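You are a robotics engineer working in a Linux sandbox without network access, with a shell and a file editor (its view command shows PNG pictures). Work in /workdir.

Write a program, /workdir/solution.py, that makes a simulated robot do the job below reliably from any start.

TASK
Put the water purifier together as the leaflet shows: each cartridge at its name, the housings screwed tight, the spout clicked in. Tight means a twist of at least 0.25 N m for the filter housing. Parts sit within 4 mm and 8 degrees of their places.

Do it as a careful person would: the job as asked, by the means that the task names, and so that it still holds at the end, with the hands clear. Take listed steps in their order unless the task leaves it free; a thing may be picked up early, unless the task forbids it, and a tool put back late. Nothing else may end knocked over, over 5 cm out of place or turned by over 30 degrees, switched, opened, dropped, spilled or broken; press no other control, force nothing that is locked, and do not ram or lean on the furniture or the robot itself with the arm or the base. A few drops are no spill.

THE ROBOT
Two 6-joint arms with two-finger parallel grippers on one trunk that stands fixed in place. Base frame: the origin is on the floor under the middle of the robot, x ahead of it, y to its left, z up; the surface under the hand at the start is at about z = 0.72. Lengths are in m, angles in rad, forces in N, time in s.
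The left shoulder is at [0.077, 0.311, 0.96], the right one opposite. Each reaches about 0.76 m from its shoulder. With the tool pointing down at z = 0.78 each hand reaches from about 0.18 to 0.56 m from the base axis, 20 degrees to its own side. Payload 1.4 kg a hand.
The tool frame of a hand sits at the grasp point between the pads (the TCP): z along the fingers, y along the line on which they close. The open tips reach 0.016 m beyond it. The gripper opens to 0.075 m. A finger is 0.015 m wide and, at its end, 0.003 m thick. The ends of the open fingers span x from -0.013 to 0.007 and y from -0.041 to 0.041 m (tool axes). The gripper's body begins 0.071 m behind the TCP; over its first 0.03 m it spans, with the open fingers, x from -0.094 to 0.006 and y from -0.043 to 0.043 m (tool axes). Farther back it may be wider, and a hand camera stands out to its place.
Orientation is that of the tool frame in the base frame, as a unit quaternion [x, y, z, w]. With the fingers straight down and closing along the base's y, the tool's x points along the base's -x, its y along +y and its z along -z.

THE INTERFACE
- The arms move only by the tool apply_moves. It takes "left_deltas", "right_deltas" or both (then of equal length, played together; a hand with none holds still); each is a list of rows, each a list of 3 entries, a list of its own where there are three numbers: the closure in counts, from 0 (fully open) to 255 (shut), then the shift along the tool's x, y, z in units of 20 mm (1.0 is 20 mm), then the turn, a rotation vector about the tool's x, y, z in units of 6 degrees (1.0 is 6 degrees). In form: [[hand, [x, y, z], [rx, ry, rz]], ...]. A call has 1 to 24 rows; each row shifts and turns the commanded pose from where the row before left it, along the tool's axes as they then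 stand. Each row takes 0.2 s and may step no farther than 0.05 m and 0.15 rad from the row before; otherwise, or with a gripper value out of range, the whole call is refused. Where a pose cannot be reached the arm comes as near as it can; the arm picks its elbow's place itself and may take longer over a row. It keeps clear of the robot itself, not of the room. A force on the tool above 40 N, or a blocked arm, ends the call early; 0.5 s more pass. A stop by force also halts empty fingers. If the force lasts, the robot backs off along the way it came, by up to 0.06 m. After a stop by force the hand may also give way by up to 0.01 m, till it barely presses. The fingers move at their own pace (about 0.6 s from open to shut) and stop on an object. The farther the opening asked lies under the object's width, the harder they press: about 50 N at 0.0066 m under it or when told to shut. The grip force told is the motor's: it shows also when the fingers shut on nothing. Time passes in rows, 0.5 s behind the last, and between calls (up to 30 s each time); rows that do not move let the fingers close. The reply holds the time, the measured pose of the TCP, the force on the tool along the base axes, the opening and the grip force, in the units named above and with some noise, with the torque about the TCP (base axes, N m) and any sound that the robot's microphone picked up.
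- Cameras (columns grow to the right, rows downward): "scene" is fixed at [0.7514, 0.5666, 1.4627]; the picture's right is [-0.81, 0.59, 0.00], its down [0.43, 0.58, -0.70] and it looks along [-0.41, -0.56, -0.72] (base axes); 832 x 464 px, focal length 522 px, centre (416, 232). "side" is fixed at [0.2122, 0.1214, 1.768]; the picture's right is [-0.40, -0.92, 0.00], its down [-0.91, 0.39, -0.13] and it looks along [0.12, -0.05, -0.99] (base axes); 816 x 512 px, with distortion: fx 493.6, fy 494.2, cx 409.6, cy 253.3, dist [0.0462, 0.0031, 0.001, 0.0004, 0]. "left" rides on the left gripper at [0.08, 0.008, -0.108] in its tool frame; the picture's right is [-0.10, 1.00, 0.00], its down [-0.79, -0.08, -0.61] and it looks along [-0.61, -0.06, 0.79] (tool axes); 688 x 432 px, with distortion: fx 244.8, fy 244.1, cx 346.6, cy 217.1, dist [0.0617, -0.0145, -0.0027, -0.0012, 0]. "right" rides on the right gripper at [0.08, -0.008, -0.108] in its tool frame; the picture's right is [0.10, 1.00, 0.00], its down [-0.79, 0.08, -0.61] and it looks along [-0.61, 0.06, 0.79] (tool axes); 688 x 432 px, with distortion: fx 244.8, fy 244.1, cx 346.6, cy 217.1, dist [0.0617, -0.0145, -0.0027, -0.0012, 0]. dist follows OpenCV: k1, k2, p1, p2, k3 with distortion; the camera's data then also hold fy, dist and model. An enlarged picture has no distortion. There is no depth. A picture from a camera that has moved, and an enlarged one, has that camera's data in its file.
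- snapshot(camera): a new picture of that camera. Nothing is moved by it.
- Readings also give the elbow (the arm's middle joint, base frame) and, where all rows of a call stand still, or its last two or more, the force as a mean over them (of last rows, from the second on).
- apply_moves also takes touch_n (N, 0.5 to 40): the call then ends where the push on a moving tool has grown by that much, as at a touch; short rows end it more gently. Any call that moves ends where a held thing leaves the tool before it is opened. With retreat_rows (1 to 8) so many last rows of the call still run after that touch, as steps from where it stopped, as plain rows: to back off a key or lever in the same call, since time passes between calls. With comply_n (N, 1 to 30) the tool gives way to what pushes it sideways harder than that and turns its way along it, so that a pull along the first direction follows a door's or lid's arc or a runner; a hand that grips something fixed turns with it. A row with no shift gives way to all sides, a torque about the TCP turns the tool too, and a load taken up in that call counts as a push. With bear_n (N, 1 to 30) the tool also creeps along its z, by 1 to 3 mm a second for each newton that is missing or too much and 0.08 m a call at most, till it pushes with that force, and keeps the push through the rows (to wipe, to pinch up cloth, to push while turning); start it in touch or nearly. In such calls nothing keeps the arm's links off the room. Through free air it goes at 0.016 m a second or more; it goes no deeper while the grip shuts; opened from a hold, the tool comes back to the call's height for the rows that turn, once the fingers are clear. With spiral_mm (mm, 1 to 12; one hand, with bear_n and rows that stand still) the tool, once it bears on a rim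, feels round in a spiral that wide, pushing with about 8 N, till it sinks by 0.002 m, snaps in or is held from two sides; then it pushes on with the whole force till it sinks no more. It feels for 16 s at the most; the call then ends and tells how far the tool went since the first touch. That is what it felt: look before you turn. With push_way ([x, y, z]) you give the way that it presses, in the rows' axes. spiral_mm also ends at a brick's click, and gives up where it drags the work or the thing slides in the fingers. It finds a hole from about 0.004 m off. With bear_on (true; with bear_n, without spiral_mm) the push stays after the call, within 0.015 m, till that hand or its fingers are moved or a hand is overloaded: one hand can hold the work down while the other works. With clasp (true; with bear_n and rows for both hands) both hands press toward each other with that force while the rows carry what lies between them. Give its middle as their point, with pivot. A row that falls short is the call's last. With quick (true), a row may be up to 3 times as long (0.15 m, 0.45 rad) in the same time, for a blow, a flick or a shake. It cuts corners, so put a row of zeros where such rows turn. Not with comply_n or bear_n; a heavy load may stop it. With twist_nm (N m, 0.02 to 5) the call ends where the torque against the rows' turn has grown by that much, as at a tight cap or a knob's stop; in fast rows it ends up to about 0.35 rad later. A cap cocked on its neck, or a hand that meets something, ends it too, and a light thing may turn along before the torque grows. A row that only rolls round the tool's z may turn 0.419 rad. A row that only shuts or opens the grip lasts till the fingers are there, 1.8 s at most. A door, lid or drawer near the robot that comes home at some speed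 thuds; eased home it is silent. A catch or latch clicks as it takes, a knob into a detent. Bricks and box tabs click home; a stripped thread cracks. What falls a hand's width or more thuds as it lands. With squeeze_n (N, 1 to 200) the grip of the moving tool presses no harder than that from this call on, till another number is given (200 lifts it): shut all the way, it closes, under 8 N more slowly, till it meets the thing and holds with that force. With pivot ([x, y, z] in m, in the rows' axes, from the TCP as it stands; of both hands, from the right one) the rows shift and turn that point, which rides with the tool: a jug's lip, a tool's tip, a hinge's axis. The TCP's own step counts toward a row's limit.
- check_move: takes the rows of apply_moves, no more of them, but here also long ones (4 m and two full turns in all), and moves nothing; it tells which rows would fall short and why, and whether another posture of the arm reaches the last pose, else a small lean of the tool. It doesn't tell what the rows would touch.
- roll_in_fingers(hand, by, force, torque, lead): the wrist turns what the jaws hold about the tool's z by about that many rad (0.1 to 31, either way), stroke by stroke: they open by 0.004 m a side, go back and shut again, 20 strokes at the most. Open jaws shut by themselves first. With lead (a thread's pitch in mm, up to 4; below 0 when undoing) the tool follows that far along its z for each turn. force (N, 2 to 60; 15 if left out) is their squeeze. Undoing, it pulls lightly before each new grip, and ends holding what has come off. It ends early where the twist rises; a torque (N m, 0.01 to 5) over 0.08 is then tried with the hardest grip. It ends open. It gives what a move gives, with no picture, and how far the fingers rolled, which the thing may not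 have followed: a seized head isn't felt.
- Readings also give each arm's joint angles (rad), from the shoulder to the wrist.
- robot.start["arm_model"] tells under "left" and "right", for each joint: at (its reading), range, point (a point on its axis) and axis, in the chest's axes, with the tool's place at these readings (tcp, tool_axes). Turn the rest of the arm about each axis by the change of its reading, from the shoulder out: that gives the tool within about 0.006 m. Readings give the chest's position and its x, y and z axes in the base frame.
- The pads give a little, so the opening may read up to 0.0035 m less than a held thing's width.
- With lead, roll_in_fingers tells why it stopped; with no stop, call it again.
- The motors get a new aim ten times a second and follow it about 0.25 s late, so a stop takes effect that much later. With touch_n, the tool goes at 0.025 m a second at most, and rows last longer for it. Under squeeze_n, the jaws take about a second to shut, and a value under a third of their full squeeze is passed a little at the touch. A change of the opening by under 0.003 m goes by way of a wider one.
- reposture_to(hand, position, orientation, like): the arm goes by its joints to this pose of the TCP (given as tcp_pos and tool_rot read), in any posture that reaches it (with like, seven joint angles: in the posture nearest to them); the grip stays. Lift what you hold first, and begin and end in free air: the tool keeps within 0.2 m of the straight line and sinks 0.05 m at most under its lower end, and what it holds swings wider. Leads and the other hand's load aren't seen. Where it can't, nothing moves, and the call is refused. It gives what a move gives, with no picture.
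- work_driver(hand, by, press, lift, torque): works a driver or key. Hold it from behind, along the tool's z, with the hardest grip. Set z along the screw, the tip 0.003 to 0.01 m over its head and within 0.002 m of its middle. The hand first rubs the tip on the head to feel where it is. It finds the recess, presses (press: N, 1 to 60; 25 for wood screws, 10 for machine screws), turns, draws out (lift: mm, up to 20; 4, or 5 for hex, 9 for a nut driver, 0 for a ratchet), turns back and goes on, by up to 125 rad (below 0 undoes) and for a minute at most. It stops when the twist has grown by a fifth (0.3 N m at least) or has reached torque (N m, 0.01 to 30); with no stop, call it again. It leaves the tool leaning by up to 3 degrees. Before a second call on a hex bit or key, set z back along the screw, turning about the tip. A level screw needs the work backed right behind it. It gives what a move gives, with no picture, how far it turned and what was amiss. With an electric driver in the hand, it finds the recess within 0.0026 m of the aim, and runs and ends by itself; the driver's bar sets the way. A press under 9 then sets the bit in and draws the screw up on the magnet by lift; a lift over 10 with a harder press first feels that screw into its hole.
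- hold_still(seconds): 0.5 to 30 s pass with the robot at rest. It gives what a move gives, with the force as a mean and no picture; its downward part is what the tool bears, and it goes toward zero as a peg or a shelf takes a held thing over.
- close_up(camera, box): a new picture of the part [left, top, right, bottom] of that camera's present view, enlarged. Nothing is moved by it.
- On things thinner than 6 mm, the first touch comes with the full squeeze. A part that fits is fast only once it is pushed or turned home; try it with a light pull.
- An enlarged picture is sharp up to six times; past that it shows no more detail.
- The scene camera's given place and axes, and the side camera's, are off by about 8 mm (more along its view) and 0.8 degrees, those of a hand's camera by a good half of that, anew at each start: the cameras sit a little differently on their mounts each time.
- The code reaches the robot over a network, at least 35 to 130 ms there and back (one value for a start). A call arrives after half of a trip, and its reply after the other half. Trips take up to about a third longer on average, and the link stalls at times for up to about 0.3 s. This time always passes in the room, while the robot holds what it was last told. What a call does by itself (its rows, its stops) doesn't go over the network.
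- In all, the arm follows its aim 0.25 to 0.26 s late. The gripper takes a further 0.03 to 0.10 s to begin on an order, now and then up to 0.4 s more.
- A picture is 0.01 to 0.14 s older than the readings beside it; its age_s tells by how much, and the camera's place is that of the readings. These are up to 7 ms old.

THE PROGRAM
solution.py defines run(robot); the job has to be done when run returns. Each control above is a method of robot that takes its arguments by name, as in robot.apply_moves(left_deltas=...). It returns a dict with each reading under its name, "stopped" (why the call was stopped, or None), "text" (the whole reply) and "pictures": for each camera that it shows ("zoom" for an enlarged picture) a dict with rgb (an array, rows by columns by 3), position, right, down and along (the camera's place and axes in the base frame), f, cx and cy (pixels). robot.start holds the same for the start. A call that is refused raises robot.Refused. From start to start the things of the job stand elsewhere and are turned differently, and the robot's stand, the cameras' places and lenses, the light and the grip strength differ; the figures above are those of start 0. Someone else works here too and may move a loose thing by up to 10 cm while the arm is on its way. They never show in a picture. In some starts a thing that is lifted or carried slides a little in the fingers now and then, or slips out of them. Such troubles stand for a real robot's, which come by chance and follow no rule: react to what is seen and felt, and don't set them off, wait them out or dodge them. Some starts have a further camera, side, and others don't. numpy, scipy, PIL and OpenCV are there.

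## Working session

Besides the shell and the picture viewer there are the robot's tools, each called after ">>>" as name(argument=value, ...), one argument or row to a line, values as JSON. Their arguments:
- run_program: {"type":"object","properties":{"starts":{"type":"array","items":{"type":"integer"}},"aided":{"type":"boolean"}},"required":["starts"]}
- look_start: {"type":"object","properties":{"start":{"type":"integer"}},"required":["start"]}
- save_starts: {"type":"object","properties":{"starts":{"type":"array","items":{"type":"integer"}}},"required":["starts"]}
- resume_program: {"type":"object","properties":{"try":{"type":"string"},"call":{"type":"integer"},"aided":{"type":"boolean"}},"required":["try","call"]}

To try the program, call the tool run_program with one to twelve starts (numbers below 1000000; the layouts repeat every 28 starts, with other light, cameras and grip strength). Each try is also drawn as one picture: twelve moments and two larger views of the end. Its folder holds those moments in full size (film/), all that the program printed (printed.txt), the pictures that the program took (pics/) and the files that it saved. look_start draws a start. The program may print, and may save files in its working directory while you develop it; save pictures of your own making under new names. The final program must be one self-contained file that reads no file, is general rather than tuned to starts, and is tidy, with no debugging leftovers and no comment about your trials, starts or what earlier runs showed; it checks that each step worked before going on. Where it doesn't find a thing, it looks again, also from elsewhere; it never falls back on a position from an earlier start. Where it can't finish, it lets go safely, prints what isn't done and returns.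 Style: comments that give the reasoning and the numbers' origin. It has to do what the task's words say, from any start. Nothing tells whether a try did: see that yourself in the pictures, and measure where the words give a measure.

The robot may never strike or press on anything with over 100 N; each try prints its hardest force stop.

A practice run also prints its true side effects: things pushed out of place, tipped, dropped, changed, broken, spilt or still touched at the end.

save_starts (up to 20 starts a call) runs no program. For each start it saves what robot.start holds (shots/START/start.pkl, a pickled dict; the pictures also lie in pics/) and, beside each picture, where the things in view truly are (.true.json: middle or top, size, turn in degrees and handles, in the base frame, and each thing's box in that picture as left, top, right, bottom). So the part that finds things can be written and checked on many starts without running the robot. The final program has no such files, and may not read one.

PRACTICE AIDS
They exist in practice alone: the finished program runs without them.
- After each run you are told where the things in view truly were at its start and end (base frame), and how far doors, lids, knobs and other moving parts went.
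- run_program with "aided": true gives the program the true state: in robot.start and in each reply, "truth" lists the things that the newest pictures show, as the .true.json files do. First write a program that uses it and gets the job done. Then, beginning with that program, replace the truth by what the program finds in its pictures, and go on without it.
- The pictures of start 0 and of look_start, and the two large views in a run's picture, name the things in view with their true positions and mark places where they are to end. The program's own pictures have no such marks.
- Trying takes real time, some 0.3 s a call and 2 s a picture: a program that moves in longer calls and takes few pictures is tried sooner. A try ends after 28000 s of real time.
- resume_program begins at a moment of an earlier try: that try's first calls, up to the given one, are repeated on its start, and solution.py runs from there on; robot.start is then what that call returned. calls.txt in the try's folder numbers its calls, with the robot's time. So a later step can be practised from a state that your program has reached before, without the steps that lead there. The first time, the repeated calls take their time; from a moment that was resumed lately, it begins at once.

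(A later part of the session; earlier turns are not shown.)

>>> run_program(
  starts=[166,140,141,143,144,145,148,149,150,152,156,165],
)

```text
start 166: the program ran to its end; ended at 1612 s after 897 calls; force stops 0; side effects: none; picture: runs/042_start166/film.png
truly, at the start (base frame, m): purifier base middle [0.405, -0.026, 0.745], turned -9.0 degrees; seal ring middle [0.385, 0.256, 0.738], turned -90.0 degrees; sediment cartridge middle [0.511, 0.443, 0.77], turned -2.0 degrees; end plug middle [0.307, 0.139, 0.733], turned -142.0 degrees; seal ring middle [0.475, 0.256, 0.738], turned -90.0 degrees; carbon cartridge middle [0.734, 0.241, 0.77], turned -57.0 degrees; end plug middle [0.462, 0.171, 0.733], turned 51.0 degrees; seal ring middle [0.565, 0.256, 0.738], turned -90.0 degrees; mineral cartridge middle [0.27, 0.335, 0.77], turned -60.0 degrees; end plug middle [0.399, 0.193, 0.733], turned -103.0 degrees; filter housing middle [0.283, -0.107, 0.747], turned 58.0 degrees; filter housing middle [0.478, -0.107, 0.772], turned -99.0 degrees; filter housing middle [0.615, -0.245, 0.794], turned 63.0 degrees; purifier spout middle [0.386, -0.303, 0.834], turned -90.0 degrees; cartridge board middle [0.475, 0.32, 0.731], turned -90.0 degrees; tea packet middle [0.48, -0.59, 0.731], turned -82.0 degrees
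truly, at the end (base frame, m): purifier base middle [0.405, -0.026, 0.745], turned -10.0 degrees; seal ring middle [0.31, -0.002, 0.752], turned -117.0 degrees; sediment cartridge middle [0.31, -0.002, 0.8], turned -79.0 degrees; end plug middle [0.475, -0.03, 0.852], turned -160.0 degrees; seal ring middle [0.476, -0.03, 0.752], turned -130.0 degrees; carbon cartridge middle [0.392, -0.016, 0.8], turned -91.0 degrees; end plug middle [0.392, -0.015, 0.852], turned 34.0 degrees; seal ring middle [0.392, -0.016, 0.752], turned -129.0 degrees; mineral cartridge middle [0.475, -0.03, 0.8], turned -29.0 degrees; end plug middle [0.31, -0.002, 0.852], turned -161.0 degrees; filter housing middle [0.31, -0.002, 0.821], turned -123.0 degrees; filter housing middle [0.393, -0.016, 0.821], turned -57.0 degrees; filter housing middle [0.475, -0.03, 0.821], turned 82.0 degrees; purifier spout middle [0.528, -0.041, 0.853], turned -5.0 degrees; cartridge board middle [0.475, 0.32, 0.731], turned -90.0 degrees; tea packet middle [0.48, -0.59, 0.731], turned -82.0 degrees
Mishap: the spout does not click in.
Mishap: the spout does not click in.
The purifier is put together.
time 1611.9 calls 898 897 wall 1921 robot 1786 cpu 95

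start 140: the program ran to its end; ended at 1401 s after 761 calls; force stops 0; side effects: none; picture: runs/042_start140/film.png
truly, at the start (base frame, m): purifier base middle [0.357, -0.06, 0.745], turned 26.0 degrees; seal ring middle [0.363, 0.251, 0.738], turned -95.0 degrees; sediment cartridge middle [0.405, 0.445, 0.77], turned -48.0 degrees; end plug middle [0.236, 0.099, 0.733], turned -8.0 degrees; seal ring middle [0.453, 0.243, 0.738], turned -95.0 degrees; carbon cartridge middle [0.482, 0.387, 0.778], turned -22.0 degrees; end plug middle [0.568, 0.024, 0.733], turned -44.0 degrees; seal ring middle [0.542, 0.235, 0.738], turned -95.0 degrees; mineral cartridge middle [0.265, 0.344, 0.77], turned -43.0 degrees; end plug middle [0.477, 0.115, 0.733], turned -111.0 degrees; filter housing middle [0.33, -0.253, 0.794], turned -94.0 degrees; filter housing middle [0.435, -0.271, 0.794], turned -74.0 degrees; filter housing middle [0.592, -0.192, 0.786], turned -177.0 degrees; purifier spout middle [0.315, -0.342, 0.834], turned -94.0 degrees; side rail middle [0.44, 0.611, 0.742], turned 0.0 degrees; side rail middle [0.44, 0.665, 0.742], turned 0.0 degrees
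truly, at the end (base frame, m): purifier base middle [0.353, -0.054, 0.745], turned 23.0 degrees; seal ring middle [0.259, -0.086, 0.752], turned -173.0 degrees; sediment cartridge middle [0.26, -0.086, 0.8], turned 166.0 degrees; end plug middle [0.259, -0.086, 0.852], turned 86.0 degrees; seal ring middle [0.414, -0.02, 0.752], turned -161.0 degrees; carbon cartridge middle [0.336, -0.053, 0.8], turned -72.0 degrees; end plug middle [0.336, -0.053, 0.852], turned -84.0 degrees; seal ring middle [0.337, -0.053, 0.752], turned -145.0 degrees; mineral cartridge middle [0.414, -0.02, 0.8], turned -170.0 degrees; end plug middle [0.414, -0.02, 0.852], turned -137.0 degrees; filter housing middle [0.26, -0.086, 0.821], turned -80.0 degrees; filter housing middle [0.414, -0.02, 0.821], turned -5.0 degrees; filter housing middle [0.337, -0.053, 0.821], turned -157.0 degrees; purifier spout middle [0.462, -0.001, 0.853], turned 23.0 degrees; housing board middle [0.417, -0.299, 0.736], turned -94.0 degrees; cartridge board middle [0.458, 0.307, 0.731], turned -95.0 degrees
Mishap: the spout has slipped in the fingers.
The purifier is put together.
time 1400.8 calls 762 761 wall 1661 robot 1518 cpu 81

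start 141: the program ran to its end; ended at 1343 s after 725 calls; force stops 0; side effects: none; picture: runs/042_start141/film.png
truly, at the start (base frame, m): purifier base middle [0.313, -0.122, 0.745], turned 1.0 degrees; seal ring middle [0.282, 0.12, 0.738], turned -94.0 degrees; sediment cartridge middle [0.398, 0.22, 0.778], turned -99.0 degrees; end plug middle [0.257, -0.016, 0.733], turned 59.0 degrees; seal ring middle [0.372, 0.113, 0.738], turned -94.0 degrees; carbon cartridge middle [0.505, 0.259, 0.778], turned 142.0 degrees; end plug middle [0.535, -0.03, 0.733], turned -144.0 degrees; seal ring middle [0.462, 0.107, 0.738], turned -94.0 degrees; mineral cartridge middle [0.316, 0.35, 0.737], turned -1.0 degrees; end plug middle [0.466, 0.028, 0.733], turned -45.0 degrees; filter housing middle [0.401, -0.262, 0.786], turned 102.0 degrees; filter housing middle [0.45, -0.362, 0.794], turned -76.0 degrees; filter housing middle [0.68, -0.405, 0.746], turned 102.0 degrees; purifier spout middle [0.36, -0.492, 0.834], turned -82.0 degrees; side rail middle [0.39, 0.511, 0.742], turned 0.0 degrees; side rail middle [0.39, 0.565, 0.742], turned 0.0 degrees
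truly, at the end (base frame, m): purifier base middle [0.313, -0.122, 0.745], turned 1.0 degrees; seal ring middle [0.215, -0.116, 0.752], turned 177.0 degrees; sediment cartridge middle [0.215, -0.116, 0.8], turned 121.0 degrees; end plug middle [0.298, -0.115, 0.852], turned 48.0 degrees; seal ring middle [0.383, -0.113, 0.752], turned -117.0 degrees; carbon cartridge middle [0.298, -0.115, 0.8], turned 81.0 degrees; end plug middle [0.215, -0.117, 0.852], turned -146.0 degrees; seal ring middle [0.298, -0.115, 0.752], turned -144.0 degrees; mineral cartridge middle [0.382, -0.113, 0.8], turned -60.0 degrees; end plug middle [0.382, -0.113, 0.852], turned -55.0 degrees; filter housing middle [0.299, -0.115, 0.821], turned 115.0 degrees; filter housing middle [0.382, -0.113, 0.821], turned -30.0 degrees; filter housing middle [0.215, -0.117, 0.821], turned 148.0 degrees; purifier spout middle [0.434, -0.113, 0.853], turned 1.0 degrees; side rail middle [0.39, 0.511, 0.742], turned 0.0 degrees; housing board middle [0.45, -0.429, 0.736], turned -82.0 degrees
Mishap: stopped in row 12 (right hand): the held thing left the tool; the commanded pose is now the measured one.
The purifier is put together.
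time 1342.8 calls 726 725 wall 1565 robot 1430 cpu 72

start 143: the program ran to its end; ended at 1500 s after 836 calls; force stops 0; side effects: none; picture: runs/042_start143/film.png
truly, at the start (base frame, m): purifier base middle [0.469, 0.001, 0.745], turned 171.0 degrees; seal ring middle [0.38, 0.242, 0.738], turned -91.0 degrees; sediment cartridge middle [0.472, 0.366, 0.778], turned -91.0 degrees; end plug middle [0.323, 0.126, 0.733], turned -11.0 degrees; seal ring middle [0.47, 0.24, 0.738], turned -91.0 degrees; carbon cartridge middle [0.55, 0.399, 0.778], turned -26.0 degrees; end plug middle [0.58, 0.154, 0.733], turned 16.0 degrees; seal ring middle [0.56, 0.239, 0.738], turned -91.0 degrees; mineral cartridge middle [0.448, 0.46, 0.77], turned 74.0 degrees; end plug middle [0.319, 0.284, 0.733], turned 157.0 degrees; filter housing middle [0.41, -0.155, 0.786], turned 44.0 degrees; filter housing middle [0.52, -0.356, 0.794], turned 72.0 degrees; filter housing middle [0.593, -0.129, 0.747], turned -61.0 degrees; purifier spout middle [0.36, -0.351, 0.834], turned -103.0 degrees; housing board middle [0.467, -0.324, 0.736], turned -103.0 degrees; tea packet middle [0.48, -0.59, 0.731], turned -82.0 degrees
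truly, at the end (base frame, m): purifier base middle [0.469, 0.0, 0.745], turned 171.0 degrees; seal ring middle [0.399, 0.003, 0.752], turned -129.0 degrees; sediment cartridge middle [0.563, -0.024, 0.8], turned -141.0 degrees; end plug middle [0.563, -0.024, 0.852], turned -48.0 degrees; seal ring middle [0.481, -0.011, 0.752], turned -120.0 degrees; carbon cartridge middle [0.481, -0.011, 0.8], turned -58.0 degrees; end plug middle [0.48, -0.01, 0.852], turned -8.0 degrees; seal ring middle [0.564, -0.024, 0.752], turned -118.0 degrees; mineral cartridge middle [0.398, 0.003, 0.8], turned 24.0 degrees; end plug middle [0.398, 0.003, 0.852], turned 120.0 degrees; filter housing middle [0.564, -0.024, 0.821], turned 34.0 degrees; filter housing middle [0.481, -0.01, 0.821], turned 123.0 degrees; filter housing middle [0.398, 0.003, 0.821], turned -76.0 degrees; purifier spout middle [0.346, 0.014, 0.853], turned 172.0 degrees; housing board middle [0.467, -0.324, 0.736], turned -103.0 degrees; cartridge board middle [0.471, 0.304, 0.731], turned -91.0 degrees
The purifier is put together.
time 1500.3 calls 837 836 wall 1786 robot 1692 cpu 67

start 144: the program ran to its end; ended at 1641 s after 997 calls; force stops 0; side effects: none; picture: runs/042_start144/film.png
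truly, at the start (base frame, m): purifier base middle [0.45, -0.127, 0.745], turned -91.0 degrees; seal ring middle [0.343, 0.083, 0.738], turned -91.0 degrees; sediment cartridge middle [0.428, 0.186, 0.778], turned -70.0 degrees; end plug middle [0.354, 0.293, 0.733], turned -92.0 degrees; seal ring middle [0.433, 0.082, 0.738], turned -91.0 degrees; carbon cartridge middle [0.499, 0.302, 0.77], turned -178.0 degrees; end plug middle [0.57, -0.051, 0.733], turned 9.0 degrees; seal ring middle [0.523, 0.081, 0.738], turned -91.0 degrees; mineral cartridge middle [0.278, 0.261, 0.77], turned -99.0 degrees; end plug middle [0.538, 0.263, 0.733], turned -176.0 degrees; filter housing middle [0.278, -0.313, 0.786], turned -33.0 degrees; filter housing middle [0.344, -0.315, 0.747], turned -165.0 degrees; filter housing middle [0.582, -0.223, 0.786], turned -41.0 degrees; purifier spout middle [0.284, -0.545, 0.834], turned -78.0 degrees; corner post middle [0.305, 0.645, 0.793], turned -90.0 degrees; post cap middle [0.305, 0.582, 0.737], turned -90.0 degrees
truly, at the end (base frame, m): purifier base middle [0.45, -0.127, 0.745], turned -91.0 degrees; seal ring middle [0.46, -0.029, 0.752], turned -118.0 degrees; sediment cartridge middle [0.459, -0.029, 0.8], turned -104.0 degrees; end plug middle [0.459, -0.03, 0.852], turned -131.0 degrees; seal ring middle [0.459, -0.113, 0.752], turned -92.0 degrees; carbon cartridge middle [0.458, -0.113, 0.8], turned 135.0 degrees; end plug middle [0.458, -0.113, 0.852], turned -35.0 degrees; seal ring middle [0.457, -0.197, 0.752], turned -126.0 degrees; mineral cartridge middle [0.456, -0.198, 0.8], turned -174.0 degrees; end plug middle [0.456, -0.198, 0.852], turned -20.0 degrees; filter housing middle [0.458, -0.113,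 0.821], turned 90.0 degrees; filter housing middle [0.457, -0.197, 0.821], turned 50.0 degrees; filter housing middle [0.459, -0.029, 0.821], turned -34.0 degrees; purifier spout middle [0.454, -0.249, 0.853], turned -91.0 degrees; housing board middle [0.37, -0.476, 0.736], turned -78.0 degrees; side rail middle [0.44, 0.461, 0.742], turned 0.0 degrees
Mishap: the end plug does not go in.
The purifier is put together.
time 1640.7 calls 998 997 wall 1854 robot 1712 cpu 81

start 145: the program ran to its end; ended at 1308 s after 718 calls; force stops 0; side effects: none; picture: runs/042_start145/film.png
truly, at the start (base frame, m): purifier base middle [0.414, 0.045, 0.745], turned 143.0 degrees; seal ring middle [0.385, 0.256, 0.738], turned -90.0 degrees; sediment cartridge middle [0.512, 0.471, 0.77], turned -132.0 degrees; end plug middle [0.294, 0.228, 0.733], turned 30.0 degrees; seal ring middle [0.475, 0.256, 0.738], turned -90.0 degrees; carbon cartridge middle [0.648, 0.392, 0.77], turned 80.0 degrees; end plug middle [0.319, 0.379, 0.733], turned -89.0 degrees; seal ring middle [0.565, 0.256, 0.738], turned -90.0 degrees; mineral cartridge middle [0.382, 0.448, 0.77], turned 28.0 degrees; end plug middle [0.599, 0.097, 0.733], turned 68.0 degrees; filter housing middle [0.358, -0.156, 0.786], turned 76.0 degrees; filter housing middle [0.449, -0.321, 0.794], turned 160.0 degrees; filter housing middle [0.559, -0.155, 0.786], turned 36.0 degrees; purifier spout middle [0.364, -0.35, 0.834], turned -106.0 degrees; cartridge board middle [0.475, 0.32, 0.731], turned -90.0 degrees; housing board middle [0.472, -0.329, 0.736], turned -106.0 degrees
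truly, at the end (base frame, m): purifier base middle [0.414, 0.045, 0.745], turned 143.0 degrees; seal ring middle [0.421, 0.03, 0.752], turned -119.0 degrees; sediment cartridge middle [0.488, -0.02, 0.8], turned 145.0 degrees; end plug middle [0.353, 0.081, 0.852], turned 46.0 degrees; seal ring middle [0.488, -0.021, 0.752], turned -125.0 degrees; carbon cartridge middle [0.42, 0.03, 0.8], turned 32.0 degrees; end plug middle [0.421, 0.03, 0.852], turned -160.0 degrees; seal ring middle [0.353, 0.081, 0.752], turned -120.0 degrees; mineral cartridge middle [0.353, 0.081, 0.8], turned -40.0 degrees; end plug middle [0.488, -0.021, 0.852], turned 52.0 degrees; filter housing middle [0.42, 0.03, 0.821], turned 82.0 degrees; filter housing middle [0.353, 0.081, 0.821], turned -136.0 degrees; filter housing middle [0.488, -0.021, 0.821], turned 41.0 degrees; purifier spout middle [0.313, 0.113, 0.853], turned 143.0 degrees; housing board middle [0.472, -0.329, 0.736], turned -106.0 degrees; cartridge board middle [0.475, 0.32, 0.731], turned -90.0 degrees
The purifier is put together.
time 1307.9 calls 719 718 wall 1559 robot 1443 cpu 56

start 148: the program ran to its end; ended at 1313 s after 740 calls; force stops 0; side effects: none; picture: runs/042_start148/film.png
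truly, at the start (base frame, m): purifier base middle [0.405, 0.089, 0.745], turned -84.0 degrees; seal ring middle [0.321, 0.305, 0.738], turned -91.0 degrees; sediment cartridge middle [0.375, 0.503, 0.77], turned 87.0 degrees; end plug middle [0.283, 0.034, 0.733], turned -169.0 degrees; seal ring middle [0.411, 0.304, 0.738], turned -91.0 degrees; carbon cartridge middle [0.388, 0.404, 0.778], turned 56.0 degrees; end plug middle [0.59, 0.073, 0.733], turned 121.0 degrees; seal ring middle [0.501, 0.304, 0.738], turned -91.0 degrees; mineral cartridge middle [0.328, 0.409, 0.778], turned 8.0 degrees; end plug middle [0.483, 0.526, 0.733], turned -83.0 degrees; filter housing middle [0.342, -0.249, 0.794], turned -171.0 degrees; filter housing middle [0.484, -0.125, 0.747], turned 176.0 degrees; filter housing middle [0.546, -0.107, 0.747], turned -8.0 degrees; purifier spout middle [0.348, -0.322, 0.834], turned -95.0 degrees; cartridge board middle [0.411, 0.368, 0.731], turned -91.0 degrees; housing board middle [0.45, -0.281, 0.736], turned -95.0 degrees
truly, at the end (base frame, m): purifier base middle [0.406, 0.089, 0.745], turned -84.0 degrees; seal ring middle [0.404, 0.187, 0.752], turned -106.0 degrees; sediment cartridge middle [0.404, 0.187, 0.8], turned 11.0 degrees; end plug middle [0.412, 0.104, 0.852], turned -130.0 degrees; seal ring middle [0.42, 0.02, 0.752], turned -132.0 degrees; carbon cartridge middle [0.412, 0.104, 0.8], turned -2.0 degrees; end plug middle [0.404, 0.187, 0.852], turned 140.0 degrees; seal ring middle [0.412, 0.104, 0.752], turned -112.0 degrees; mineral cartridge middle [0.42, 0.02, 0.8], turned -8.0 degrees; end plug middle [0.42, 0.02, 0.852], turned -147.0 degrees; filter housing middle [0.42, 0.02, 0.821], turned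 -171.0 degrees; filter housing middle [0.412, 0.104, 0.821], turned -35.0 degrees; filter housing middle [0.404, 0.187, 0.821], turned -132.0 degrees; purifier spout middle [0.424, -0.032, 0.853], turned -85.0 degrees; cartridge board middle [0.411, 0.368, 0.731], turned -91.0 degrees; tea packet middle [0.43, -0.54, 0.731], turned -82.0 degrees
The purifier is put together.
time 1312.6 calls 741 740 wall 1529 robot 1415 cpu 64

start 149: the program ran to its end; ended at 1537 s after 871 calls; force stops 0; side effects: none; picture: runs/042_start149/film.png
truly, at the start (base frame, m): purifier base middle [0.483, -0.071, 0.745], turned 172.0 degrees; seal ring middle [0.355, 0.153, 0.738], turned -87.0 degrees; sediment cartridge middle [0.506, 0.295, 0.778], turned 153.0 degrees; end plug middle [0.374, 0.373, 0.733], turned 153.0 degrees; seal ring middle [0.445, 0.158, 0.738], turned -87.0 degrees; carbon cartridge middle [0.569, 0.319, 0.778], turned -67.0 degrees; end plug middle [0.395, 0.074, 0.733], turned -7.0 degrees; seal ring middle [0.535, 0.164, 0.738], turned -87.0 degrees; mineral cartridge middle [0.434, 0.313, 0.778], turned 81.0 degrees; end plug middle [0.572, 0.38, 0.733], turned -94.0 degrees; filter housing middle [0.28, -0.319, 0.786], turned 173.0 degrees; filter housing middle [0.505, -0.407, 0.794], turned -54.0 degrees; filter housing middle [0.56, -0.308, 0.794], turned 101.0 degrees; purifier spout middle [0.424, -0.471, 0.834], turned -71.0 degrees; cartridge board middle [0.441, 0.222, 0.731], turned -87.0 degrees; side rail middle [0.49, 0.511, 0.742], turned 0.0 degrees
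truly, at the end (base frame, m): purifier base middle [0.483, -0.072, 0.745], turned 172.0 degrees; seal ring middle [0.579, -0.094, 0.752], turned -125.0 degrees; sediment cartridge middle [0.579, -0.094, 0.8], turned 124.0 degrees; end plug middle [0.413, -0.07, 0.852], turned 87.0 degrees; seal ring middle [0.496, -0.082, 0.752], turned -107.0 degrees; carbon cartridge middle [0.496, -0.082, 0.8], turned -151.0 degrees; end plug middle [0.578, -0.094, 0.852], turned -34.0 degrees; seal ring middle [0.413, -0.069, 0.752], turned -115.0 degrees; mineral cartridge middle [0.413, -0.07, 0.8], turned 45.0 degrees; end plug middle [0.496, -0.082, 0.852], turned -136.0 degrees; filter housing middle [0.413, -0.07, 0.821], turned -113.0 degrees; filter housing middle [0.496, -0.082, 0.821], turned -39.0 degrees; filter housing middle [0.579, -0.094, 0.821], turned 139.0 degrees; purifier spout middle [0.361, -0.061, 0.853], turned 172.0 degrees; housing board middle [0.501, -0.392, 0.736], turned -71.0 degrees; side rail middle [0.49, 0.511, 0.742], turned 0.0 degrees
The purifier is put together.
time 1537.2 calls 872 871 wall 1872 robot 1746 cpu 69

start 150: the program ran to its end; ended at 1696 s after 965 calls; force stops 0; side effects: none; picture: runs/042_start150/film.png
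truly, at the start (base frame, m): purifier base middle [0.379, 0.084, 0.745], turned -34.0 degrees; seal ring middle [0.335, 0.306, 0.738], turned -90.0 degrees; sediment cartridge middle [0.451, 0.455, 0.778], turned -132.0 degrees; end plug middle [0.568, 0.381, 0.733], turned -98.0 degrees; seal ring middle [0.425, 0.306, 0.738], turned -90.0 degrees; carbon cartridge middle [0.513, 0.514, 0.77], turned 88.0 degrees; end plug middle [0.237, 0.25, 0.733], turned 53.0 degrees; seal ring middle [0.515, 0.306, 0.738], turned -90.0 degrees; mineral cartridge middle [0.221, 0.421, 0.737], turned 85.0 degrees; end plug middle [0.605, 0.319, 0.733], turned -3.0 degrees; filter housing middle [0.276, -0.076, 0.746], turned -179.0 degrees; filter housing middle [0.409, -0.293, 0.794], turned 18.0 degrees; filter housing middle [0.57, -0.13, 0.746], turned -5.0 degrees; purifier spout middle [0.271, -0.308, 0.834], turned -92.0 degrees; housing board middle [0.378, -0.274, 0.736], turned -102.0 degrees; tea packet middle [0.43, -0.54, 0.731], turned -82.0 degrees
truly, at the end (base frame, m): purifier base middle [0.379, 0.084, 0.745], turned -34.0 degrees; seal ring middle [0.302, 0.144, 0.752], turned -120.0 degrees; sediment cartridge middle [0.302, 0.145, 0.8], turned 153.0 degrees; end plug middle [0.441, 0.051, 0.852], turned -136.0 degrees; seal ring middle [0.442, 0.051, 0.752], turned -129.0 degrees; carbon cartridge middle [0.371, 0.099, 0.8], turned 35.0 degrees; end plug middle [0.371, 0.098, 0.852], turned 89.0 degrees; seal ring middle [0.372, 0.098, 0.752], turned -130.0 degrees; mineral cartridge middle [0.441, 0.052, 0.8], turned 27.0 degrees; end plug middle [0.302, 0.145, 0.852], turned 29.0 degrees; filter housing middle [0.372, 0.098, 0.821], turned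 -17.0 degrees; filter housing middle [0.441, 0.051, 0.821], turned 86.0 degrees; filter housing middle [0.302, 0.145, 0.821], turned 127.0 degrees; purifier spout middle [0.485, 0.02, 0.853], turned -30.0 degrees; housing board middle [0.378, -0.274, 0.736], turned -102.0 degrees; cartridge board middle [0.424, 0.372, 0.731], turned -90.0 degrees
Mishap: the end plug is not where it was.
Mishap: the sediment cartridge is not where it was.
The purifier is put together.
time 1696.0 calls 966 965 wall 1887 robot 1741 cpu 99

start 152: the program ran to its end; ended at 1798 s after 1068 calls; force stops 0; side effects: dd rail1 tipped; dd rail1 was pushed out of place; picture: runs/042_start152/film.png
truly, at the start (base frame, m): purifier base middle [0.52, -0.122, 0.745], turned -98.0 degrees; seal ring middle [0.357, 0.12, 0.738], turned -93.0 degrees; sediment cartridge middle [0.531, 0.352, 0.738], turned -91.0 degrees; end plug middle [0.377, -0.011, 0.733], turned -83.0 degrees; seal ring middle [0.447, 0.115, 0.738], turned -93.0 degrees; carbon cartridge middle [0.569, 0.26, 0.778], turned -102.0 degrees; end plug middle [0.634, 0.152, 0.733], turned -119.0 degrees; seal ring middle [0.536, 0.11, 0.738], turned -93.0 degrees; mineral cartridge middle [0.332, 0.35, 0.77], turned -170.0 degrees; end plug middle [0.394, 0.295, 0.733], turned 10.0 degrees; filter housing middle [0.364, -0.209, 0.746], turned 173.0 degrees; filter housing middle [0.407, -0.436, 0.794], turned 169.0 degrees; filter housing middle [0.654, -0.439, 0.747], turned 65.0 degrees; purifier spout middle [0.315, -0.434, 0.834], turned -114.0 degrees; post cap middle [0.355, 0.632, 0.737], turned -90.0 degrees; corner post middle [0.355, 0.695, 0.793], turned -90.0 degrees
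truly, at the end (base frame, m): purifier base middle [0.52, -0.121, 0.745], turned -98.0 degrees; seal ring middle [0.542, -0.026, 0.752], turned -124.0 degrees; sediment cartridge middle [0.542, -0.025, 0.8], turned 11.0 degrees; end plug middle [0.542, -0.025, 0.852], turned -92.0 degrees; seal ring middle [0.53, -0.109, 0.752], turned -120.0 degrees; carbon cartridge middle [0.53, -0.109, 0.8], turned -122.0 degrees; end plug middle [0.53, -0.109, 0.852], turned -118.0 degrees; seal ring middle [0.518, -0.192, 0.752], turned -136.0 degrees; mineral cartridge middle [0.517, -0.192, 0.8], turned 85.0 degrees; end plug middle [0.517, -0.192, 0.852], turned -70.0 degrees; filter housing middle [0.53, -0.109, 0.821], turned 164.0 degrees; filter housing middle [0.542, -0.026, 0.821], turned -79.0 degrees; filter housing middle [0.518, -0.192, 0.821], turned 74.0 degrees; purifier spout middle [0.509, -0.243, 0.853], turned -99.0 degrees; housing board middle [0.425, -0.428, 0.736], turned -114.0 degrees; side rail middle [0.493, 0.503, 0.747], turned 3.0 degrees
Mishap: the sediment cartridge has slipped in the fingers.
Mishap: the sediment cartridge has slipped in the fingers.
The purifier is put together.
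time 1798.0 calls 1069 1068 wall 2073 robot 1929 cpu 109

start 156: the program ran to its end; ended at 2114 s after 1223 calls; force stops 0; side effects: none; picture: runs/042_start156/film.png
truly, at the start (base frame, m): purifier base middle [0.423, -0.015, 0.745], turned -20.0 degrees; seal ring middle [0.335, 0.156, 0.738], turned -90.0 degrees; sediment cartridge middle [0.481, 0.3, 0.778], turned 9.0 degrees; end plug middle [0.579, 0.314, 0.733], turned -54.0 degrees; seal ring middle [0.425, 0.156, 0.738], turned -90.0 degrees; carbon cartridge middle [0.594, 0.148, 0.77], turned 72.0 degrees; end plug middle [0.27, 0.262, 0.733], turned 85.0 degrees; seal ring middle [0.515, 0.156, 0.738], turned -90.0 degrees; mineral cartridge middle [0.337, 0.317, 0.778], turned -86.0 degrees; end plug middle [0.424, 0.351, 0.733], turned -47.0 degrees; filter housing middle [0.373, -0.27, 0.786], turned -66.0 degrees; filter housing middle [0.465, -0.266, 0.786], turned 76.0 degrees; filter housing middle [0.508, -0.383, 0.794], turned -121.0 degrees; purifier spout middle [0.302, -0.477, 0.834], turned -87.0 degrees; housing board middle [0.397, -0.423, 0.736], turned -87.0 degrees; cartridge board middle [0.425, 0.22, 0.731], turned -90.0 degrees
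truly, at the end (base frame, m): purifier base middle [0.423, -0.015, 0.745], turned -20.0 degrees; seal ring middle [0.492, -0.032, 0.752], turned -128.0 degrees; sediment cartridge middle [0.334, 0.026, 0.8], turned -24.0 degrees; end plug middle [0.492, -0.031, 0.852], turned -90.0 degrees; seal ring middle [0.413, -0.003, 0.752], turned -103.0 degrees; carbon cartridge middle [0.412, -0.003, 0.8], turned 51.0 degrees; end plug middle [0.334, 0.026, 0.852], turned 95.0 degrees; seal ring middle [0.334, 0.026, 0.752], turned -137.0 degrees; mineral cartridge middle [0.492, -0.031, 0.8], turned -78.0 degrees; end plug middle [0.413, -0.003, 0.852], turned -89.0 degrees; filter housing middle [0.413, -0.003, 0.821], turned -58.0 degrees; filter housing middle [0.334, 0.026, 0.821], turned 80.0 degrees; filter housing middle [0.492, -0.032, 0.821], turned -90.0 degrees; purifier spout middle [0.545, -0.072, 0.747], turned 106.0 degrees; housing board middle [0.397, -0.423, 0.736], turned -87.0 degrees; side rail middle [0.44, 0.511, 0.742], turned 0.0 degrees
Mishap: stopped in row 10 (right hand): the held thing left the tool; the commanded pose is now the measured one.
Mishap: the spout does not get to its place.
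Mishap: the spout does not get to its place.
Mishap: the spout does not get to its place.
Mishap: the spout does not get to its place.
Not done: click the spout in, arch to the front.
time 2113.6 calls 1224 1223 wall 2078 robot 1904 cpu 130

start 165: the program ran to its end; ended at 1664 s after 1017 calls; force stops 0; side effects: none; picture: runs/042_start165/film.png
truly, at the start (base frame, m): purifier base middle [0.565, -0.067, 0.745], turned -71.0 degrees; seal ring middle [0.435, 0.156, 0.738], turned -90.0 degrees; sediment cartridge middle [0.515, 0.313, 0.778], turned -172.0 degrees; end plug middle [0.336, -0.041, 0.733], turned 163.0 degrees; seal ring middle [0.525, 0.156, 0.738], turned -90.0 degrees; carbon cartridge middle [0.65, 0.279, 0.778], turned -71.0 degrees; end plug middle [0.382, 0.061, 0.733], turned -58.0 degrees; seal ring middle [0.615, 0.156, 0.738], turned -90.0 degrees; mineral cartridge middle [0.493, 0.381, 0.738], turned 90.0 degrees; end plug middle [0.362, 0.344, 0.733], turned -96.0 degrees; filter housing middle [0.439, -0.322, 0.794], turned -70.0 degrees; filter housing middle [0.574, -0.422, 0.794], turned 118.0 degrees; filter housing middle [0.67, -0.283, 0.786], turned 101.0 degrees; purifier spout middle [0.361, -0.428, 0.834], turned -107.0 degrees; housing board middle [0.469, -0.408, 0.736], turned -106.0 degrees; cartridge board middle [0.525, 0.22, 0.731], turned -90.0 degrees
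truly, at the end (base frame, m): purifier base middle [0.564, -0.068, 0.745], turned -71.0 degrees; seal ring middle [0.567, -0.053, 0.752], turned -97.0 degrees; sediment cartridge middle [0.54, 0.028, 0.8], turned 143.0 degrees; end plug middle [0.593, -0.132, 0.852], turned 138.0 degrees; seal ring middle [0.593, -0.132, 0.752], turned -110.0 degrees; carbon cartridge middle [0.567, -0.052, 0.8], turned -124.0 degrees; end plug middle [0.566, -0.052, 0.852], turned -110.0 degrees; seal ring middle [0.541, 0.027, 0.752], turned -112.0 degrees; mineral cartridge middle [0.593, -0.132, 0.8], turned 147.0 degrees; end plug middle [0.539, 0.027, 0.852], turned -140.0 degrees; filter housing middle [0.594, -0.132, 0.821], turned -58.0 degrees; filter housing middle [0.54, 0.027, 0.821], turned 141.0 degrees; filter housing middle [0.567, -0.052, 0.821], turned 107.0 degrees; purifier spout middle [0.609, -0.181, 0.853], turned -73.0 degrees; housing board middle [0.469, -0.408, 0.736], turned -106.0 degrees; post cap middle [0.405, 0.632, 0.737], turned -90.0 degrees
Mishap: the end plug is not where it was.
The purifier is put together.
time 1663.6 calls 1018 1017 wall 1936 robot 1822 cpu 72
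```

```bash
cd /workdir; ls; wc -l src/*.py; ls runs | tail -15
```

```text
__pycache__
exp
pics
runs
shots
solution.py
src
src_bak_026
src_bak_028
src_bak_029
src_bak_030
src_bak_031
src_bak_031b
src_bak_032
src_bak_035
src_bak_038
src_bak_042
start0
tools
view
   122 src/00_head.py
   297 src/10_arm.py
   392 src/20_shapes.py
   201 src/30_view.py
   166 src/40_map.py
   180 src/50_find.py
   100 src/60_room.py
   123 src/70_parts.py
   190 src/80_eyes.py
   117 src/82_hands.py
   236 src/84_survey.py
   163 src/86_plan.py
   243 src/87_carry.py
   217 src/88_fit.py
   137 src/89_turn.py
   243 src/89z_spout.py
    85 src/90_job.py
  3212 total
041_start44
041_start54
041_start82
042_start140
042_start141
042_start143
042_start144
042_start145
042_start148
042_start149
042_start150
042_start152
042_start156
042_start165
042_start166
```

```bash
cd /workdir; grep -n -E "TROUBLE|PLAN|SWIVEL|CLICK" runs/042_start156/notes.txt | cut -c1-220 | tail -40; cat runs/042_start156/printed.txt | tail -20
```

```text
952:788 PLAN spout 12.41 right 34 True [ 0.541 -0.034  0.752] -20 1 0
958:800 PLAN spout 13.46 right 34 True [ 0.541 -0.034  0.752] -20 1 0
964:808 PLAN spout 14.51 right 34 True [ 0.541 -0.034  0.752] -20 1 0
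970:821 PLAN spout 15.56 right 34 True [ 0.541 -0.034  0.752] -20 1 0
976:829 PLAN spout 16.62 right 34 True [ 0.541 -0.034  0.752] -20 1 0
982:841 PLAN spout 17.68 right 34 True [ 0.541 -0.034  0.752] -20 1 0
988:854 TROUBLE the spout does not get to its place
1013:873 PLAN spout 19.2 right 34 True [ 0.541 -0.037  0.752] -30 1 0
1019:886 PLAN spout 20.21 right 34 True [ 0.541 -0.036  0.752] -30 1 0
1025:898 PLAN spout 21.24 right 34 True [ 0.54  -0.036  0.752] -30 1 0
1031:907 PLAN spout 22.25 right 34 True [ 0.54  -0.036  0.752] -30 1 0
1037:920 PLAN spout 23.25 right 34 True [ 0.54  -0.036  0.752] -30 1 0
1043:930 PLAN spout 24.26 right 34 True [ 0.54  -0.036  0.752] -30 1 0
1049:939 PLAN spout 25.27 right 34 True [ 0.54  -0.035  0.752] -30 1 0
1055:948 PLAN spout 26.27 right 34 True [ 0.54  -0.035  0.752] -30 1 0
1061:958 PLAN spout 27.28 right 34 True [ 0.54  -0.035  0.752] -30 1 0
1067:968 PLAN spout 28.28 right 34 True [ 0.54  -0.035  0.752] -30 1 0
1073:979 TROUBLE the spout does not get to its place
1102:998 PLAN spout 30.41 right 34 True [ 0.54  -0.035  0.752] -30 1 0
1108:1009 PLAN spout 31.41 right 34 True [ 0.54  -0.034  0.752] -30 1 0
1114:1017 PLAN spout 32.42 right 34 True [ 0.54  -0.035  0.752] -30 1 0
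1120:1026 PLAN spout 33.43 right 34 True [ 0.54  -0.035  0.752] -30 1 0
1126:1037 PLAN spout 34.42 right 34 True [ 0.54  -0.035  0.752] -30 1 0
1132:1049 PLAN spout 35.42 right 34 True [ 0.54  -0.035  0.752] -30 1 0
1138:1057 PLAN spout 36.41 right 34 True [ 0.54  -0.034  0.752] -30 1 0
1144:1066 PLAN spout 37.42 right 34 True [ 0.54  -0.035  0.752] -30 1 0
1150:1077 PLAN spout 38.42 right 34 True [ 0.54  -0.034  0.752] -30 1 0
1156:1087 PLAN spout 39.43 right 34 True [ 0.54  -0.034  0.752] -30 1 0
1162:1097 TROUBLE the spout does not get to its place
1191:1116 PLAN spout 41.33 right 34 True [ 0.54  -0.036  0.752] -30 1 0
1197:1128 PLAN spout 42.32 right 34 True [ 0.54  -0.035  0.752] -30 1 0
1203:1141 PLAN spout 43.32 right 34 True [ 0.54  -0.035  0.752] -30 1 0
1209:1150 PLAN spout 44.31 right 34 True [ 0.54  -0.035  0.752] -30 1 0
1215:1162 PLAN spout 45.32 right 34 True [ 0.54  -0.035  0.752] -30 1 0
1221:1171 PLAN spout 46.33 right 34 True [ 0.54  -0.035  0.752] -30 1 0
1227:1182 PLAN spout 47.33 right 34 True [ 0.54  -0.035  0.752] -30 1 0
1233:1195 PLAN spout 48.35 right 34 True [ 0.54  -0.035  0.752] -30 1 0
1239:1203 PLAN spout 49.34 right 34 True [ 0.54  -0.035  0.752] -30 1 0
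1245:1214 PLAN spout 50.34 right 34 True [ 0.54  -0.035  0.752] -30 1 0
1251:1222 TROUBLE the spout does not get to its place
Mishap: stopped in row 10 (right hand): the held thing left the tool; the commanded pose is now the measured one.
Mishap: the spout does not get to its place.
Mishap: the spout does not get to its place.
Mishap: the spout does not get to its place.
Mishap: the spout does not get to its place.
Not done: click the spout in, arch to the front.
time 2113.6 calls 1224 1223 wall 2078 robot 1904 cpu 130
```

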